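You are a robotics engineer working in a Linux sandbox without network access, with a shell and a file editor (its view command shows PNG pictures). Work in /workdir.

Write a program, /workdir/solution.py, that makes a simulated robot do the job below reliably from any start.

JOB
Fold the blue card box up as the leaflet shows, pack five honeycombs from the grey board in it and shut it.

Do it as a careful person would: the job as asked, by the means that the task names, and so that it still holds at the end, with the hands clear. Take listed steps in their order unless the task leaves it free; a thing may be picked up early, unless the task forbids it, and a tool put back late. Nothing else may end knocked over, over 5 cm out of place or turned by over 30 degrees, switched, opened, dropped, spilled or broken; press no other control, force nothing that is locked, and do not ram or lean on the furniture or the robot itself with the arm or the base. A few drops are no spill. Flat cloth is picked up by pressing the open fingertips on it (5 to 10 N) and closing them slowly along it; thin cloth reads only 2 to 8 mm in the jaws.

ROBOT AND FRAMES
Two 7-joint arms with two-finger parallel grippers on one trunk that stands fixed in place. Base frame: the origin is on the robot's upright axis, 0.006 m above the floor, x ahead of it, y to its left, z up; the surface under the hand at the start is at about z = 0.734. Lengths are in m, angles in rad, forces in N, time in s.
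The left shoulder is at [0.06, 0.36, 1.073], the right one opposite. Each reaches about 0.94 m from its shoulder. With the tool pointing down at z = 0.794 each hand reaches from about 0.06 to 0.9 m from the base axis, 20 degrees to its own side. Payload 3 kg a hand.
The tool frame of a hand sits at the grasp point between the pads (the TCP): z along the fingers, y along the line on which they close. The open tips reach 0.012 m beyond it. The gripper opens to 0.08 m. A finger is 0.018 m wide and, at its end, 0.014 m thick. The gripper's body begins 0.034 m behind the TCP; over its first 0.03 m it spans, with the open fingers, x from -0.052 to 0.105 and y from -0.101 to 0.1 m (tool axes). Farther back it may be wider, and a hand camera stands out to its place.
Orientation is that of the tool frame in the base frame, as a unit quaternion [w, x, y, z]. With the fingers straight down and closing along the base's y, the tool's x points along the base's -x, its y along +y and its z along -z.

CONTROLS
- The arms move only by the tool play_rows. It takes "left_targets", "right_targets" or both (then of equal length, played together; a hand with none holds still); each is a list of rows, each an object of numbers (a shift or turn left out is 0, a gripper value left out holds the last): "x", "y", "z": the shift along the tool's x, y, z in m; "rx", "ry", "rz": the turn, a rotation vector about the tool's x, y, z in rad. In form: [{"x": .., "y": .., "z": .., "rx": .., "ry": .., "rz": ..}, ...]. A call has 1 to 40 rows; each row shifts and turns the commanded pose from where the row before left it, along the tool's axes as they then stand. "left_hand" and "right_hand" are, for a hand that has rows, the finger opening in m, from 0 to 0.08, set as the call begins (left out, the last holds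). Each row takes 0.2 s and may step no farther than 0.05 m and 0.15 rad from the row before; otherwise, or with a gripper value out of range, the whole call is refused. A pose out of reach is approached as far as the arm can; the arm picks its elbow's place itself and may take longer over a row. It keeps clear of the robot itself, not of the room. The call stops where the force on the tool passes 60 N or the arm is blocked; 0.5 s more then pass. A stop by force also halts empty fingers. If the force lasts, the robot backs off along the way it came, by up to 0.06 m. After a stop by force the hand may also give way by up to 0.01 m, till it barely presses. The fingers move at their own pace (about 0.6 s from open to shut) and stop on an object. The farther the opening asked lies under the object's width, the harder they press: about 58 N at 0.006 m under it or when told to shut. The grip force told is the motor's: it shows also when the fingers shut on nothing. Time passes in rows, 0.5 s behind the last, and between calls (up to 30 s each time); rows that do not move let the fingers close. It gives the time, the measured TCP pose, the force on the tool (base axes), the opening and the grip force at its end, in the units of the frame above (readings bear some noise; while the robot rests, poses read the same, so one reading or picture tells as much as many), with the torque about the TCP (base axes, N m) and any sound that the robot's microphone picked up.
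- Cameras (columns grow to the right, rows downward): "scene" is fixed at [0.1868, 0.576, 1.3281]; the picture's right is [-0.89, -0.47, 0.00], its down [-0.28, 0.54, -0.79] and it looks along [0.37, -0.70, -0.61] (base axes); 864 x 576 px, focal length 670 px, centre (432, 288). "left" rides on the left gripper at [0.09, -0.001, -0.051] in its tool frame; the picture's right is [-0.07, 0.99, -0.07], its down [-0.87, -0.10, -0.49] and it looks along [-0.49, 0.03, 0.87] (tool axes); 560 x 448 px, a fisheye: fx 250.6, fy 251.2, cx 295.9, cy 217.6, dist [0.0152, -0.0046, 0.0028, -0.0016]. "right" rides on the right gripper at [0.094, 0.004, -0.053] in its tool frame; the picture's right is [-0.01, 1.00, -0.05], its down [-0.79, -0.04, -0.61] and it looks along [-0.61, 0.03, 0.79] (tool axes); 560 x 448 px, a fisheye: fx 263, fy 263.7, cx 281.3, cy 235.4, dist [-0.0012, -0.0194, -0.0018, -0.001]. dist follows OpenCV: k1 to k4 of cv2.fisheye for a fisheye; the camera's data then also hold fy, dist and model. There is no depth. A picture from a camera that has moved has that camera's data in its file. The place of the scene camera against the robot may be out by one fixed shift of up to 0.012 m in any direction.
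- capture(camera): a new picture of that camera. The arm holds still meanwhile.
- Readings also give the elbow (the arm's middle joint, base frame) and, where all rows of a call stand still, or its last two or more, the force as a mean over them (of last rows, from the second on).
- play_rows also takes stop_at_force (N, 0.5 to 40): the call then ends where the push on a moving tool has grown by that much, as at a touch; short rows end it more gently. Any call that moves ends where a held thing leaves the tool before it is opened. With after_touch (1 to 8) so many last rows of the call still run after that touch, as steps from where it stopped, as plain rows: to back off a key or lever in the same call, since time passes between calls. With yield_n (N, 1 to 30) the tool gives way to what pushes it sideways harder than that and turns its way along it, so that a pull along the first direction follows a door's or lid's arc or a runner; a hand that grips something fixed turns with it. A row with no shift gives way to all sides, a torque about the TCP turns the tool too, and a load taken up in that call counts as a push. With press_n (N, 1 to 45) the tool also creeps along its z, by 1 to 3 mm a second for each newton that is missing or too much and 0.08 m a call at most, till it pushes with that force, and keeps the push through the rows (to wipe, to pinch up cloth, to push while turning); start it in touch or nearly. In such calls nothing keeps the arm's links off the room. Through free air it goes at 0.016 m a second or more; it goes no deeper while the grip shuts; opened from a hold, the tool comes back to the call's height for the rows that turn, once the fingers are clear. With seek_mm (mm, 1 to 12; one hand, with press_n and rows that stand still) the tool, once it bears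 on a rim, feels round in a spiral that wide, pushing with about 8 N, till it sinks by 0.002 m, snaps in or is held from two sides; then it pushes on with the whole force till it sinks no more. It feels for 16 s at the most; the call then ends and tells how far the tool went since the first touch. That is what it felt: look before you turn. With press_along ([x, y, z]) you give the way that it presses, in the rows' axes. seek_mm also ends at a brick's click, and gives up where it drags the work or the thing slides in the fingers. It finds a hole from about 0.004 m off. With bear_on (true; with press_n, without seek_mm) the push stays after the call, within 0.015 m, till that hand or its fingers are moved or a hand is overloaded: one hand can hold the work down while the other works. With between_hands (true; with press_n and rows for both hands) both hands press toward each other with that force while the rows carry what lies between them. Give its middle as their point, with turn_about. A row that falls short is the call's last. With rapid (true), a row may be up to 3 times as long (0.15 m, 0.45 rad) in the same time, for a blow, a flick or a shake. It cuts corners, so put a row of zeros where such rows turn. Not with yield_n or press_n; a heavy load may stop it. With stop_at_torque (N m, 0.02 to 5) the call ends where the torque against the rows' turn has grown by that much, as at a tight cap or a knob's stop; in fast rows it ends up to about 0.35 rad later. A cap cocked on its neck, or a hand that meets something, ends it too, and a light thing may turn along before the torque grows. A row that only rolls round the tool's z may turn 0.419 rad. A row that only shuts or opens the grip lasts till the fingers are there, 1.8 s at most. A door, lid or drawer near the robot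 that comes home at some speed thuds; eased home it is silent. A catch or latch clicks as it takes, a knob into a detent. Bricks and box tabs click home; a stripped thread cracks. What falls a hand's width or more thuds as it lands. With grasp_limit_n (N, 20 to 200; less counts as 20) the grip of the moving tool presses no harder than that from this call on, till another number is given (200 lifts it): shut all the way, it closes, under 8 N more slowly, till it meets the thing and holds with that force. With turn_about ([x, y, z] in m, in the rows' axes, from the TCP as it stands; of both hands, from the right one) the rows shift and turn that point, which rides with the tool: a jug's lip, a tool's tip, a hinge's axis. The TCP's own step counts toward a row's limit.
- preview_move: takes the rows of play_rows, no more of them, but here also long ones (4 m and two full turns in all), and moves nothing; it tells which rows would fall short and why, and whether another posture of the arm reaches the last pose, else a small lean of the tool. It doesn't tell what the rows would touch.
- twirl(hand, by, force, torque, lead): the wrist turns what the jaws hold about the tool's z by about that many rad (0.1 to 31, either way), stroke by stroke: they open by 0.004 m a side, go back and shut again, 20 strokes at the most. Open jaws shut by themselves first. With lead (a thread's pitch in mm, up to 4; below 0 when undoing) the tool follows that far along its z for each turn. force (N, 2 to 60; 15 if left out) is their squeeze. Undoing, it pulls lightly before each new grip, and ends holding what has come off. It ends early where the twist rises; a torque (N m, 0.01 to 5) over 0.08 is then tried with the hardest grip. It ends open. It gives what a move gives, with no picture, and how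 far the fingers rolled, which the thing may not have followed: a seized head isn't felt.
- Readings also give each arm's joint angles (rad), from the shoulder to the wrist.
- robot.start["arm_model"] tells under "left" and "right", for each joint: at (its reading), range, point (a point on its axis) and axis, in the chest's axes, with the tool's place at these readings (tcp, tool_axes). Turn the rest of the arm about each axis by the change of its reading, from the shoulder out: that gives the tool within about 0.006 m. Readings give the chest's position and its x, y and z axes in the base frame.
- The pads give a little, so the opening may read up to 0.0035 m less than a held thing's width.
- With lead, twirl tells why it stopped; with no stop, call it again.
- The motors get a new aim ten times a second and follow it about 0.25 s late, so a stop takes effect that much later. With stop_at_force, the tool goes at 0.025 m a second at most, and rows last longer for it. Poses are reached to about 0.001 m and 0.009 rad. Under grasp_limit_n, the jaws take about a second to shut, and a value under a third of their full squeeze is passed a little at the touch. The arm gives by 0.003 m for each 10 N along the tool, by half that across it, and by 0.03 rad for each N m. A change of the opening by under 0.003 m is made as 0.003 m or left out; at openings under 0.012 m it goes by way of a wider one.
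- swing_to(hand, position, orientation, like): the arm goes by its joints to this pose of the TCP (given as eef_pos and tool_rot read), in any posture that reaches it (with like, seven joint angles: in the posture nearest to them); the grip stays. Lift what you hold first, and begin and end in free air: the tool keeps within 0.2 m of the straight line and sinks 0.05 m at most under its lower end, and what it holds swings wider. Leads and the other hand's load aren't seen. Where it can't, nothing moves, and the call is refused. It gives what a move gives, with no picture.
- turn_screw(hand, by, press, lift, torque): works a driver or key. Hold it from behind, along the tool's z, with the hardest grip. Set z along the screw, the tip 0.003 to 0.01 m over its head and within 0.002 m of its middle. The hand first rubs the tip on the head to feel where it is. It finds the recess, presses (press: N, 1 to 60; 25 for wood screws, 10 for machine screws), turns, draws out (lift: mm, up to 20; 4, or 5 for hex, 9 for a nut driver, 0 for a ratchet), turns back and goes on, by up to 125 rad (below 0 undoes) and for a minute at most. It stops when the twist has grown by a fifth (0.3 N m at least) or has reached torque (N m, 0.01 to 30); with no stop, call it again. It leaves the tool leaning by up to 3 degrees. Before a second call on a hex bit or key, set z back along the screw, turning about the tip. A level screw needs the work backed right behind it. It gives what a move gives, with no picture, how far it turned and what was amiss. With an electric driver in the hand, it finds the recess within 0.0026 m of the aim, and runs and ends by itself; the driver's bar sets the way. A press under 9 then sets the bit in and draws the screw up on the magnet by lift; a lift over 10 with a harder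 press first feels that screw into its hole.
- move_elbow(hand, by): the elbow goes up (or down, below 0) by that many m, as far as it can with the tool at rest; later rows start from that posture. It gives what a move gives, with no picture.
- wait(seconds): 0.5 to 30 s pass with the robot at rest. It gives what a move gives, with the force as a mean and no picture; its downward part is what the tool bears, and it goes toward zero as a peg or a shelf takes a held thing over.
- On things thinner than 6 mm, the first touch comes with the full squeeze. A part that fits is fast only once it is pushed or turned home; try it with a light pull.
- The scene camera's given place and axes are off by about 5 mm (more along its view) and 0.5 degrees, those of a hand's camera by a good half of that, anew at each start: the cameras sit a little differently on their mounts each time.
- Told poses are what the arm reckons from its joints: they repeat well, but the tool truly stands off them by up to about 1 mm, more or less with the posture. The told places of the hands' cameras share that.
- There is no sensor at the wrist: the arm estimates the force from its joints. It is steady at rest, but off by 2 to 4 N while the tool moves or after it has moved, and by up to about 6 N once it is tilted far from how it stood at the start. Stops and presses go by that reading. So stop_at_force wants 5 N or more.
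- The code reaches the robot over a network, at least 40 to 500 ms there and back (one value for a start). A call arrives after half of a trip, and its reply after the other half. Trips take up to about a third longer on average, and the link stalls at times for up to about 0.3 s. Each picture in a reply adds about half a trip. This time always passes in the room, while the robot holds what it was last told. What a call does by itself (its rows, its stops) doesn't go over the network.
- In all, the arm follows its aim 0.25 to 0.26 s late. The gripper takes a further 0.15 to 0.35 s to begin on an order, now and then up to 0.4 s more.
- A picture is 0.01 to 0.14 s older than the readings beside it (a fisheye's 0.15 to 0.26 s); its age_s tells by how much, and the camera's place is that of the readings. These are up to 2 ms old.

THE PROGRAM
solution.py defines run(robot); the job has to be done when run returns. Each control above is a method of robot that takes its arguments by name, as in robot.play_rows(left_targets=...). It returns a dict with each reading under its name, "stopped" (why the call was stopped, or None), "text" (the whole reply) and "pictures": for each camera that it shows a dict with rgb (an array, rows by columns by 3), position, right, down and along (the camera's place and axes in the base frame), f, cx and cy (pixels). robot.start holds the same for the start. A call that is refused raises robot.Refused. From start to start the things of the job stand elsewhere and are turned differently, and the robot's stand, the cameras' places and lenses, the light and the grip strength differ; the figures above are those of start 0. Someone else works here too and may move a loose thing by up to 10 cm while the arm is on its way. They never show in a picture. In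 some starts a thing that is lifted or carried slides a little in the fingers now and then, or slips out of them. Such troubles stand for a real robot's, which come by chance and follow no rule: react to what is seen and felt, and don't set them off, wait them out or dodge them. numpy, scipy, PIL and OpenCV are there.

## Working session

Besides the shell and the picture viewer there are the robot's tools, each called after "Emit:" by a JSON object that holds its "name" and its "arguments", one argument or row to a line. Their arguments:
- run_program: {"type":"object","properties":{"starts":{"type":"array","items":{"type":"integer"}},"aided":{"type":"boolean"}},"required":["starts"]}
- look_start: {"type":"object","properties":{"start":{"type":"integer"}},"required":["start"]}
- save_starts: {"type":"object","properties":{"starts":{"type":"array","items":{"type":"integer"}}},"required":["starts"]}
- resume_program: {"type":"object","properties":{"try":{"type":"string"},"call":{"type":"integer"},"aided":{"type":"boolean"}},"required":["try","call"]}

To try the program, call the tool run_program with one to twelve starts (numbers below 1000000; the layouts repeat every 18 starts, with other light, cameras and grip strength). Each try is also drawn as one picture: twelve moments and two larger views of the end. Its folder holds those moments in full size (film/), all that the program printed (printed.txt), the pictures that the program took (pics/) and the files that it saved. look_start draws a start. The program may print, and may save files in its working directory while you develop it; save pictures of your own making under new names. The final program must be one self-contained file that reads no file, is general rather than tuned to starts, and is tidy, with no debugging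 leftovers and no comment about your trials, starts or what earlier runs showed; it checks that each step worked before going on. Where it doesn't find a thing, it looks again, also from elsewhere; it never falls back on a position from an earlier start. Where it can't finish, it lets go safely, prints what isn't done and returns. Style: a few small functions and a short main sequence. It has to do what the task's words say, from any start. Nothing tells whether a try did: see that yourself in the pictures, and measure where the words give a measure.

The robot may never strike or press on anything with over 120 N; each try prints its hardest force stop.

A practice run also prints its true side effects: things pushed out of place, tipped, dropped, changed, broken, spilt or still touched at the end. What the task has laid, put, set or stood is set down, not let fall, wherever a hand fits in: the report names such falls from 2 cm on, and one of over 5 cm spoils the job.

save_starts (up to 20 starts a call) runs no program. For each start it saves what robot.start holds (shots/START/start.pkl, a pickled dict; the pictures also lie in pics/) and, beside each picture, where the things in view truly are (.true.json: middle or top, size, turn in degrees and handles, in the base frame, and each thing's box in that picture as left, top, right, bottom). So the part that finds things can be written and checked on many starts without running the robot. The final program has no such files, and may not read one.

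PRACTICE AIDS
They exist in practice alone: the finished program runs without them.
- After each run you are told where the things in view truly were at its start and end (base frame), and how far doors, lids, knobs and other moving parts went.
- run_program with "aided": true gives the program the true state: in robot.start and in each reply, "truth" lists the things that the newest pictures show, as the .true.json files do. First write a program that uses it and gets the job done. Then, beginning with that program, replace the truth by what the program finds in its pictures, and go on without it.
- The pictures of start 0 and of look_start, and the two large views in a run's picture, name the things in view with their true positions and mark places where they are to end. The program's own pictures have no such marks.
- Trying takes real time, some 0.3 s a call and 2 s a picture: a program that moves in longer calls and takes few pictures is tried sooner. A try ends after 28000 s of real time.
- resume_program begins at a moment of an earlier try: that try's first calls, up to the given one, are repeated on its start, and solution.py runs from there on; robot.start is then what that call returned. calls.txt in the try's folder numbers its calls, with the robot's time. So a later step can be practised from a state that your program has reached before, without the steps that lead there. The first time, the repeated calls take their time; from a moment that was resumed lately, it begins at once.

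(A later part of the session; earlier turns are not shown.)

```bash
cd /workdir && ls && cat mk.sh && cat src/a_geo.py src/b_see.py
```

```text
M.pkl
__pycache__
ana.py
dv.py
ed.py
geo.py
harness.py
kin.py
lg.py
lib.py
mk.sh
off.py
pics
prog.py
pv.py
runs
s2.py
shots
show.py
solution.py
src
start0
steps.py
t1.py
t10.py
t11.py
t12.py
t13.py
t14.py
t15.py
t16.py
t17.py
t18.py
t19.py
t2.py
t20.py
t21.py
t22.py
t23.py
t24.py
t3.py
t4.py
t5.py
t6.py
t7.py
t8.py
t9.py
v
#!/bin/bash
# ./mk.sh final | ./mk.sh FIRST LAST [RUN]   (dev harness)
cd /workdir; cat src/[a-f]_*.py > prog.py
if [ "$1" = final ]; then cp prog.py solution.py; else (cat prog.py; echo "FIRST,LAST,RUN=$1,$2,'$3'"; cat harness.py) > solution.py; fi
python -c "import solution"
"""Fold the blue card box, pack five honeycombs into it and shut it.

Lengths are in mm, angles in degrees, and poses are 4x4 matrices. The box frame lies on the
table under the middle of the box's floor, with u to the right, v toward the lid and z up.
"""
import re
from itertools import product

import cv2
import numpy as np
from scipy import ndimage
from scipy.optimize import least_squares
from scipy.spatial.transform import Rotation

LEFT, RIGHT = HANDS = "left", "right"
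SIGN = {LEFT: -1, RIGHT: 1}
SHOULDER = {LEFT: np.array([60, 360, 1073]), RIGHT: np.array([60, -360, 1073])}
ELBOW_OUT = [-0.8, 1.2, 1.3, 2.3, -1.45, 1.15, -0.2]  # a posture that keeps the wrists apart
TIP, HEEL = (0, 0, 12), (-9, 0, 12)  # fingertips: their middle, their edge opposite the camera
TABLE = 738  # the rough height of the table, till it has been felt
Z = np.array([0, 0, 1.0])


class Stuck(Exception):
    """A step can't be completed."""


# ---------------------------------------------------------------- poses

def heading(angle):
    return np.array([np.cos(np.radians(angle)), np.sin(np.radians(angle)), 0])


def turn(axis, angle):
    return Rotation.from_rotvec(np.radians(angle) * np.asarray(axis, float)).as_matrix()


def pose(place, rotation=np.eye(3), point=(0, 0, 0)):
    """The pose with this rotation that puts its own point at the place."""
    matrix = np.eye(4)
    matrix[:3, :3], matrix[:3, 3] = rotation, place - rotation @ point
    return matrix


def level(x, y, z, yaw):
    return pose([x, y, z], turn(Z, yaw))


def tool(place, camera, lean=0, toward=None, point=TIP):
    """A hand pointing down with its camera at a heading, leaning toward it or another heading."""
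    down = np.column_stack([heading(camera), heading(camera - 90), -Z])
    axis = heading(90 + (camera if toward is None else toward))
    return pose(place, turn(axis, lean) @ down, point)


def carry(frames, points):
    """Points given in a frame, or in each of many frames, in the outer frame."""
    return points @ np.swapaxes(frames[..., :3, :3], -1, -2) + frames[..., None, :3, 3]


def between(a, b):
    """Shift and rotation vector (rad) from pose a to pose b, along a's axes."""
    step = np.linalg.inv(a) @ b
    return step[:3, 3], Rotation.from_matrix(step[:3, :3]).as_rotvec()


def blend(a, b, share):
    shift, spin = between(a, b)
    return a @ pose(shift * share, Rotation.from_rotvec(spin * share).as_matrix())


def slack(hand, poses):
    """How far the wrist stays inside the shell that the arm reaches with ease."""
    span = np.linalg.norm(poses[..., :3, 3] - 207 * poses[..., :3, 2] - SHOULDER[hand], axis=-1)
    return np.minimum(span - 350, 775 - span)


# ---------------------------------------------------------------- the card

def blank():
    """Panels of the flat blank: parent, point on the crease, heading away from it, outline."""
    def both(*half):
        return [*half, *((-u, v) for u, v in half[::-1])]

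    panels = {
        "floor": (None, (0, 0), 0, both((81.5, -76.5), (81.5, 76.5))),
        "front": ("floor", (0, -76.5), 270, both((83, -121.7), (83, -76.5))),
        "top": ("front", (0, -121.7), 270, both((79.5, -128.4), (79.5, -121.7))),
        "inner": ("top", (0, -128.4), 270, both((29, -171.3), (29, -174), (62, -174),
                                                (62, -171.3), (76.5, -171.3), (79, -128.4))),
        "back": ("floor", (0, 76.5), 90, both((81, 76.5), (81, 121.5))),
        "lid": ("back", (0, 121.5), 90, both((77.2, 121.5), (77.2, 264.5))),
        "flap": ("lid", (0, 264.5), 90, both((73, 264.5), (60.5, 302)))}
    pairs = {
        "side": ("floor", (81.5, 0), 0,
                 [(81.5, -73.3), (126.5, -73.3), (126.5, 73.3), (81.5, 73.3)]),
        "back ear": ("{} side", (100, 73.3), 90,
                     [(83, 73.3), (125.3, 73.3), (125.3, 107), (115.5, 124.5), (83, 124.5)]),
        "front ear": ("{} side", (100, -73.3), 270,
                      [(83, -132.5), (115.5, -132.5), (125.3, -112), (125.3, -73.3), (83, -73.3)]),
        "wing": ("lid", (77.2, 0), 0, [(77.2, 126), (87, 131), (96, 139), (105, 151),
                                       (114.5, 170), (114.5, 245), (77.2, 258)])}
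    for (name, (parent, (u, v), away, outline)), (side, s) in product(pairs.items(), SIGN.items()):
        panels[f"{side} {name}"] = (parent.format(side), (s * u, v), 90 + s * (away - 90),
                                    [(s * a, b) for a, b in outline[::s]])
    return panels


PANELS = blank()


def outlines(folds, spacing=6):
    """For each panel, points along its edge and their outward normals, with creases at these angles."""
    frames = {None: np.eye(4)}
    for name, (parent, crease, away, outline) in PANELS.items():
        hinge, bend = np.r_[crease, 1.5], turn(heading(away - 90), folds.get(name, 0))
        frames[name] = frame = frames[parent] @ pose(hinge, bend, hinge)
        face = 2.3 if frame[2, 2] > 0.99 else 0
        corners, marks = carry(frame, np.insert(np.array(outline, float), 2, face, axis=1)), []
        for corner, side in zip(corners, np.roll(corners, -1, 0) - corners):
            length = np.linalg.norm(side)
            count, normal = round(length / spacing), np.cross(side, frame[:3, 2]) / length
            marks += [(corner + side * (i + 0.5) / count, normal) for i in range(count)]
        yield np.array(marks)


def edges(folds, spacing=6):
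    return np.vstack(list(outlines(folds, spacing))).swapaxes(0, 1)


# ---------------------------------------------------------------- seeing

def colours(rgb):
    """Three layers: card (+1) against table (-1), surely one of these two, and honeycomb."""
    smooth = cv2.GaussianBlur(np.float32(rgb), (0, 0), 1) + 3
    chroma = np.log(smooth[..., ::2] / smooth[..., 1:2])
    lit = chroma[smooth[..., 1] > 35]
    green, blue = -lit.sum(1), lit[:, 1] - lit[:, 0]
    table = np.median(lit[green >= np.percentile(green, 80)], axis=0)
    card = np.median(lit[blue >= np.percentile(blue, 98)], axis=0)
    card = [min(card[0], table[0]), max(card[1], table[1] + 0.35)]
    wax = (chroma[..., 0] > -0.1) & (chroma[..., 1] < table[1] - 0.22) & (smooth[..., 0] > 35)
    share = np.maximum(chroma @ np.linalg.pinv([card, table]), 0)
    share[wax | (smooth[..., 1] < 15) | (share.sum(2) < 0.45)] = 0
    clear = share.any(2) & (chroma @ [1, 0.4] < 0.65 * table @ [1, 0.4]) | (share[..., 0] > 0.5)
    return np.float32([np.clip(share @ [2.5, -2.5], -1, 1), clear, wax])


class View:
    """A picture that can be asked what it shows at points of the room."""

    def __init__(self, name, picture, mounts):
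        self.name, self.lens, self.mounts = name, picture, mounts
        self.eye = np.array(picture["position"]) * 1000
        self.axes = np.array([picture["right"], picture["down"], picture["along"]]).T
        self.card, self.clear, self.wax = colours(picture["rgb"])

    def pixels(self, points):
        error, lens = self.mounts[self.name], self.lens
        rays = ((points - self.eye) @ self.axes - error[:3]) @ turn(error[3:], 0.1)
        radius = np.hypot(rays[..., 0], rays[..., 1]) + 1e-9
        angle = np.arctan2(radius, np.maximum(rays[..., 2], 1e-3))
        bent = angle * np.polyval([*lens["dist"][::-1], 1], angle ** 2) if "dist" in lens \
            else np.tan(angle)
        row = lens["cy"] + lens.get("fy", lens["f"]) * rays[..., 1] * bent / radius
        column = lens["cx"] + lens["f"] * rays[..., 0] * bent / radius
        return np.array([row, column])

    def shows(self, layer, points):
        return ndimage.map_coordinates(layer, self.pixels(points), order=1)

    def covers(self, frame, folds):
        """The pixels of card, less those of table, that a box in this state would cover."""
        shadow = np.zeros(self.card.shape, np.uint8)
        for marks in outlines(folds):
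            cv2.fillPoly(shadow, [np.int32(self.pixels(carry(frame, marks[:, 0]))[::-1].T.copy())], 1)
        return self.card[shadow > 0].sum()


def match(views, frames, folds, reach, spacing=6):
    """How many mm of the box's outline the views confirm, less those that they refute."""
    points, normals = edges(folds, spacing)
    total = 0
    for view in views:
        inner, outer = (view.shows(view.card, carry(frames, points + d * normals))
                        for d in (-reach, reach))
        total += ((inner > 0.5) & (outer < -0.5)).sum(-1) - (inner < -0.5).sum(-1)
    return total * spacing


def search(views, folds, middle, span, yaws):
    """The box's rough place (x, y, z, yaw), tried on a grid about a guess of the card's middle."""
    steps = np.arange(-span, span + 1, 12)
    places = [np.r_[middle + [dx, dy, 0] - 65 * heading(yaw + 90), yaw]
              for yaw, dx, dy in product(yaws, steps, steps)]
    frames = np.array([level(*place) for place in places])
    return places[np.argmax(match(views, frames, folds, 10, 20))]


def refine(views, folds, place, cameras=(), height=False):
    """Fit the box's place to the card's edges; also its height or cameras' mounts, if asked."""
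    (points, normals), free = edges(folds), np.array([1, 1, height, 1])

    def profiles(values, reach):
        views[0].mounts.update(zip(cameras, values[4:].reshape(-1, 6)))
        strips = points[:, None] + normals[:, None] * np.linspace(-reach, reach, 9)[:, None]
        strips = carry(level(*place + free * values[:4]), strips)
        return np.vstack([view.shows(view.card, strips) for view in views])

    def misfit(values, reach, good):
        return np.r_[profiles(values, reach)[good].mean(1) * reach, values * 0.3]

    def slopes(values, *args):
        return np.transpose([misfit(values + d, *args) - misfit(values - d, *args)
                             for d in np.eye(len(values)) * 0.1]) / 0.2

    values = np.zeros(4 + 6 * len(cameras))
    for reach in 16, 9, 5:
        across = profiles(values, reach)
        good = (across[:, 0] > 0.5) & (across[:, -1] < -0.5)
        values = least_squares(misfit, values, slopes, loss="soft_l1", max_nfev=12, ftol=1e-3,
                               args=(reach, good)).x
    profiles(values, 5)
    return place + free * values[:4]


class Table:
    """A map of the table: its rim, the things on it and the middle of the blank."""
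    CELL, CORNER = 5, np.array([100, -700])

    def __init__(self, views, z):
        flat = self.CORNER + self.CELL * np.moveaxis(np.mgrid[:200, :300], 0, -1)
        grid = np.insert(flat * 1.0, 2, z, axis=-1)
        seen = np.array([view.shows(view.card, grid) for view in views])
        blue = ndimage.gaussian_filter((seen > 0.5).any(0) * 1.0, 110 / self.CELL)
        self.middle = grid.reshape(-1, 3)[blue.argmax()]
        clear = [view.shows(view.clear, grid) > 0.5 for view in views if view.name in HANDS]
        clear = self.patches(ndimage.binary_closing(np.any(clear, axis=0)), 5, 200000)
        if not clear.any():
            raise Stuck("the table isn't in view")
        hull = cv2.convexHull(cv2.findNonZero(np.uint8(clear)))
        top = cv2.fillConvexPoly(np.zeros(clear.shape), hull, 1) > 0
        distance = ndimage.distance_transform_edt
        self.rim = (distance(top) - distance(~top)) * self.CELL
        self.room = distance(~self.patches(top & ~clear, 3, 12000)) * self.CELL
        wax = np.mean([view.shows(view.wax, grid + 28 * Z) for view in views], axis=0)
        spots = ndimage.white_tophat(wax * (self.room == 0), 13)
        self.board = grid.reshape(-1, 3)[ndimage.gaussian_filter(spots, 60 / self.CELL).argmax()]

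    def patches(self, mask, thinnest, area):
        labels, _ = ndimage.label(ndimage.binary_opening(mask, iterations=thinnest))
        return (labels > 0) & (np.bincount(labels.ravel())[labels] * self.CELL ** 2 > area)

    def least(self, layer, points):
        """The smallest distance, in the layer rim or room, of each set of points."""
        cells = np.moveaxis((points[..., :2] - self.CORNER) / self.CELL, -1, 0)
        return ndimage.map_coordinates(layer, cells, order=1, mode="nearest").min(-1)


def honeycombs(view, frame, middle, foot, span=170):
    """Middle, heading of a flat and width of each honeycomb near a point of the box frame."""
    flat = middle[:2] + np.moveaxis(np.mgrid[-span:span, -span:span], 0, -1)
    cuts = (carry(frame, np.insert(flat, 2, foot + z, axis=-1)) for z in (1, 17))
    solid = ndimage.binary_fill_holes(np.all([view.shows(view.wax, c) > 0.5 for c in cuts], axis=0))
    depth, found = ndimage.distance_transform_edt(solid), []
    while depth.max() > 8:
        radius, peak = depth.max(), flat.reshape(-1, 2)[depth.argmax()]
        away = np.linalg.norm(flat - peak, axis=-1)
        own = flat[solid & (away < max(1.2 * radius, 21))]
        corner = np.angle(np.sum(((own - own.mean(0)) @ [1, 1j]) ** 6), deg=True) / 6
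        if radius < 25 and solid[abs(away - 29) < 2].mean() < 0.5:
            found.append((np.r_[own.mean(0), 0], corner + 30, np.sqrt(len(own) / 0.866)))
        depth[away < 1.5 * radius + 3] = 0
    return found
```

```bash
cd /workdir && cat src/c_bot.py
```

```text
# ---------------------------------------------------------------- the robot

class Bot:
    """The robot and what it knows of the box. Its moves are given in the box frame."""

    def __init__(self, robot):
        self.robot, self.told = robot, robot.start
        self.mounts = {name: np.zeros(6) for name in ("scene", *HANDS)}
        self.place, self.folds, self.table = np.zeros(4), {}, None
        self.aims, self.holds, self.heard = {}, {}, ""
        self.settle(*HANDS)

    @property
    def frame(self):
        return level(*self.place)

    def local(self, poses):
        return np.linalg.inv(self.frame) @ poses

    def moved(self, frame):
        self.place = np.r_[frame[:3, 3], self.place[3] + np.degrees(between(self.frame, frame)[1][2])]

    def measured(self, hand):
        rotation = Rotation.from_quat(np.roll(self.told[f"{hand}_tool_rot"], -1))
        return pose(np.array(self.told[f"{hand}_eef_pos"]) * 1000, rotation.as_matrix())

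    def tip(self, hand, point=TIP):
        return carry(self.local(self.measured(hand)), np.array(point))[0]

    def width(self, hand):
        return self.told[f"{hand}_width"] * 1000

    def settle(self, *hands):
        self.aims.update({hand: self.measured(hand) for hand in hands})

    def play(self, paths, step, width=None, **options):
        """Lead hands through poses by step mm a row. Returns why they stopped short, if they did."""
        marks = list(zip(*([self.aims[hand], *self.frame @ np.reshape(path, (-1, 4, 4))]
                           for hand, path in paths.items())))
        rows = []
        for starts, ends in zip(marks, marks[1:]):
            count = 1 + int(max(max(np.linalg.norm(shift) / step, np.linalg.norm(spin) / 0.14)
                                for shift, spin in map(between, starts, ends)))
            rows += [[blend(a, b, (i + 1) / count) for a, b in zip(starts, ends)]
                     for i in range(count)]
        for first in range(0, len(rows), 40):
            orders = {f"{hand}_hand": float(width) / 1000 for hand in paths if width is not None}
            for hand, poses in zip(paths, zip(*rows[first:first + 40])):
                orders[f"{hand}_targets"] = [
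                    dict(zip(("x", "y", "z", "rx", "ry", "rz"), np.r_[shift / 1000, spin].tolist()))
                    for shift, spin in map(between, (self.aims[hand], *poses), poses)]
                self.aims[hand] = poses[-1]
            self.told = self.robot.play_rows(**orders, **options)
            self.heard += self.told.get("heard", "")
            trouble = self.told["stopped"] or next((k for k in self.told if "out of reach" in k), "")
            if trouble:
                self.settle(*paths)
                slipped = re.search(r"row (\d+).*held thing left", trouble)
                if not slipped:
                    return trouble
                rest = self.local(np.swapaxes(rows[first + int(slipped[1]) - 1:], 0, 1))
                return self.play(dict(zip(paths, rest)), step, width, **options)

    def move(self, hand, path, step=30, width=None, **options):
        trouble = self.play({hand: path}, step, width, **options)
        if trouble:
            raise Stuck(trouble)

    def ease(self, hand, path, step=5, width=None, limit=35):
        """A slow move that gives up where it meets more than limit N."""
        self.move(hand, path, step, width, stop_at_force=limit)

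    def shifted(self, hand, by):
        return pose(by) @ self.local(self.aims[hand])

    def touch(self, hand, lowest=-8, force=6):
        """Go down till the fingertips bear on something, and return its height."""
        if not self.play({hand: self.shifted(hand, (lowest - self.tip(hand)[2]) * Z)}, 3,
                         stop_at_force=force):
            raise Stuck(f"the {hand} hand found nothing under it")
        return self.tip(hand)[2]

    def wait(self, seconds):
        self.told = self.robot.wait(seconds=seconds)

    def swing(self, hand, target):
        quaternion = np.roll(Rotation.from_matrix(target[:3, :3]).as_quat(), 1)
        self.told = self.robot.swing_to(hand=hand, position=(target[:3, 3] / 1000).tolist(),
                                        orientation=quaternion.tolist(), like=ELBOW_OUT)
        self.settle(hand)

    def hold(self, hand, grip, force, width):
        """Pin the card down. The push slants toward the shoulder, since the arm gives outward."""
        self.move(hand, [pose(90 * Z) @ grip, pose(60 * Z) @ grip], width=width)
        self.ease(hand, pose(8 * Z) @ grip, limit=8)
        self.touch(hand)
        back = (SHOULDER[hand] - self.aims[hand][:3, 3]) * [1, 1, 0]
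        way = self.aims[hand][:3, :3].T @ (0.29 * back / np.linalg.norm(back) - 0.96 * Z)
        self.holds[hand] = pose(-way * force / 2.2)
        self.move(hand, [self.shifted(hand, 0 * Z)] * 4, press_n=force, bear_on=True,
                  press_along=way.tolist())
        self.settle(hand)

    def release(self):
        while self.holds:
            hand, back = self.holds.popitem()
            self.move(hand, self.local(self.aims[hand] @ back), 6)
            self.settle(hand)
        self.withdraw()

    def withdraw(self):
        """Take the free hands up and out to their sides, from where they overlook the box."""
        x, y, z = np.clip(self.place[0], 480, 600), np.clip(self.place[1], -60, 260), self.place[2]
        for hand in HANDS:
            s = SIGN[hand]
            post = self.local(tool([x, y + 25 - 195 * s, z + 190], 180 + 70 * s))
            if hand not in self.holds and not np.allclose(self.frame @ post, self.aims[hand], atol=9):
                self.move(hand, [self.shifted(hand, max(0, 120 - self.tip(hand)[2]) * Z), post], 40)

    def see(self, *cameras):
        return [View(name, self.robot.capture(camera=name)["pictures"][name], self.mounts)
                for name in cameras]

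    def look(self):
        """Find the box anew, also where it has been moved, and return the views."""
        self.withdraw()
        views = self.see("scene", *(hand for hand in HANDS if hand not in self.holds))
        middle, yaw = self.place[:3] + 65 * heading(self.place[3] + 90), self.place[3]
        rough = search(views, self.folds, middle, 120, yaw + np.arange(-20, 21, 5))
        here, there = (refine(views, self.folds, place) for place in (self.place, rough))
        gain = np.diff(match(views, np.array([level(*here), level(*there)]), self.folds, 6))[0]
        self.place = there if gain > 200 else here
        return views


def survey(bot):
    """Map the table and find the blank, with pictures from more places till it is found."""
    views = [View(name, picture, bot.mounts) for name, picture in bot.told["pictures"].items()]
    for x, y in (480, 100), (600, 0), (450, 200):
        for hand in HANDS:
            bot.swing(hand, tool([x, y - 290 * SIGN[hand], TABLE + 280], 180))
        views += bot.see("scene", *HANDS)
        rough = search(views[-3:], {}, Table(views[-3:], TABLE).middle, 60, range(-220, 140, 5))
        bot.place = refine(views[-3:], {}, rough, height=True)
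        if match(views[-3:], bot.frame, {}, 12) > 1000:
            views += bot.look()
            bot.table = Table(views, bot.place[2])
            bot.place = refine(views[-6:], {}, bot.place, list(bot.mounts))
            return
    raise Stuck("the flat box isn't in view")


def calibrate(bot):
    """Feel the table's height, and learn the cameras' mounts from views of the flat blank."""
    views, heights = [], []
    for hand, s in SIGN.items():
        bot.move(hand, tool([20 * s, -20 * s, 25], 225 + 90 * s), width=0)
        heights.append(bot.touch(hand, -20) - 3)
        for camera, height in (-65, 130), (0, 200), (55, 130):
            bot.move(hand, tool([20 * s, 40 - 60 * s, height], 220 + (90 + camera) * s), 40, 80)
            views += bot.see(hand)
        bot.withdraw()
    bot.place[2] += np.mean(heights)
    bot.place = refine(views + bot.see(*bot.mounts), {}, bot.place, list(bot.mounts))


# ---------------------------------------------------------------- sliding the box

NOTCHES = (88, -146.5, 315), (114, 139.5, 24), (82, 272, 45)  # u, v and the heading out


def best_place(bot, station):
    """Where the box has room and both arms can do a station's work; its own place if that will do."""
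    places = np.array([bot.place, *product(range(440, 661, 10), range(-40, 321, 10),
                                           [bot.place[2]], station["yaws"])])
    frames, table = np.array([level(*place) for place in places]), bot.table
    fingers, palms = (carry(frames, np.insert(station[k], 2, 0, axis=1)) for k in ("fingers", "palms"))
    margins = [table.least(table.rim, fingers), table.least(table.room, fingers) - 10,
               table.least(table.room, palms),
               table.least(table.room, carry(frames, edges(bot.folds, 30)[0])) - 10]
    margins += [slack(hand, frames @ tool([u, v, 0], 0)) for hand, u, v in station["wrists"]]
    detour = np.linalg.norm((places - station["ideal"]) * [1, 1, 0, 8], axis=1)
    scores = np.minimum(np.min(margins, axis=0), 20) - 0.05 * detour
    best = places[scores.argmax()]
    off = np.linalg.norm((best - bot.place) * [1, 1, 0, 4])
    return bot.place if off < (40 if scores[0] > scores.max() - 12 else 12) else best


def best_route(bot, goal):
    """Frames on a way to the goal that is bowed so as to keep the card off other things."""
    shares, table = np.linspace(0, 1, 41)[:, None], bot.table
    bows = np.array(list(product(range(-120, 121, 20), range(-120, 121, 20), [0], [0])))
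    routes = np.array([[level(*place) for place in bot.place + shares * (goal - bot.place) * [1, 1, 0, 1]
                        + np.sin(np.pi * shares) * bow] for bow in bows])
    card = carry(routes, edges(bot.folds, 20)[0])
    wants = [2 * (30 - table.least(table.room, card)), -0.3 * table.least(table.rim, card)]
    wants += [-slack(hand, pose([0, -130 * s, 0]) @ routes @ tool(0 * Z, 0)) for hand, s in SIGN.items()]
    return routes[np.argmin((np.maximum(wants, 0) ** 2).sum((0, 2)) + 0.1 * (bows ** 2).sum(1))]


def best_notches(bot, route):
    """A notch of the blank and its way out for each hand, and how far they can follow the route."""
    choices, table = [], bot.table
    for s, (one, other) in product((-1, 1), ((0, 1), (1, 0), (1, 1), (0, 2), (2, 0))):
        notches, margins, worth = {}, [], 0.5 if 2 in (one, other) else 1
        for hand, side, (u, v, out) in (LEFT, -s, NOTCHES[one]), (RIGHT, s, NOTCHES[other]):
            notches[hand] = tool([side * u, v, 0], 90 - 90 * side), heading(out) * [side, 1, 1]
            path = route @ notches[hand][0]
            margins += [slack(hand, path) + 10, 4 * table.least(table.rim, path[:, None, :3, 3]),
                        100 + 200 * path[:, :3, 0] @ heading(180 + 100 * SIGN[hand])]
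            worth *= 1 if table.least(table.room, path[:1, :3, 3]) > 35 else 0.1
        across = route @ (notches[LEFT][0] - notches[RIGHT][0])[:, 3]
        margin = np.min(margins + [across[:, 1] - 130], axis=0)
        count = np.argmin(np.r_[margin > 0, False])
        if count > 1:
            choices.append((count * worth, margin[:count].min(), notches, route[:count]))
    if not choices:
        raise Stuck("the box lies out of reach")
    return max(choices, key=lambda choice: choice[:2])[2:]


def slide(bot, route):
    """Lead the flat blank along between fingertips that stand in two of its notches."""
    notches, route = best_notches(bot, route)
    for hand, (grip, out) in notches.items():
        bot.move(hand, [pose(9 * out + z * Z) @ grip for z in (100, 55)], width=0)
    heights = [bot.touch(hand, -25) for hand in HANDS]
    if np.ptp(heights) < 2.5:
        bot.place[2] += np.mean(heights)
        route = pose(np.mean(heights) * Z) @ route
        bot.play({hand: grip for hand, (grip, _) in notches.items()}, 4)
        bot.play({hand: bot.local(route) @ grip for hand, (grip, _) in notches.items()}, 15)
        bot.moved(route[-1])
    bot.play({hand: [bot.shifted(hand, 8 * out + z * Z) for z in (2, 30)]
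              for hand, (_, out) in notches.items()}, 10)


def drag(bot, route):
    """Lead the box along by its right side wall."""
    grip = tool([81.5, -40, 25], 270)
    bot.move(RIGHT, [pose(z * Z) @ grip for z in (80, 35)], width=40)
    bot.ease(RIGHT, grip, limit=8)
    bot.move(RIGHT, [grip] * 5, width=0)
    if not 1 < bot.width(RIGHT) < 6:
        raise Stuck("the side wall isn't between the fingers")
    bot.move(RIGHT, bot.local(route[::2]) @ grip, 12)
    bot.moved(route[-1])
    bot.move(RIGHT, [grip] * 5 + [pose(40 * Z) @ grip], width=22)


def secure(bot, station, hold=None):
    """See that the box lies at a station and, where a hold is given, is pinned down by it."""
    for _ in range(10):
        bot.look()
        goal = best_place(bot, station)
        if goal is not bot.place:
            bot.release()
            (drag if bot.folds.get("right side", 0) > 60 else slide)(bot, best_route(bot, goal))
        elif hold and np.linalg.norm((bot.tip(hold[0]) - carry(hold[1], np.array(TIP)))[0, :2]) > 7:
            bot.release()
            bot.hold(*hold)
            if hold is ON_LID:
                bot.folds.update(back=0, lid=0)
        else:
            return
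    raise Stuck("the box can't be brought to a place to work at")
```

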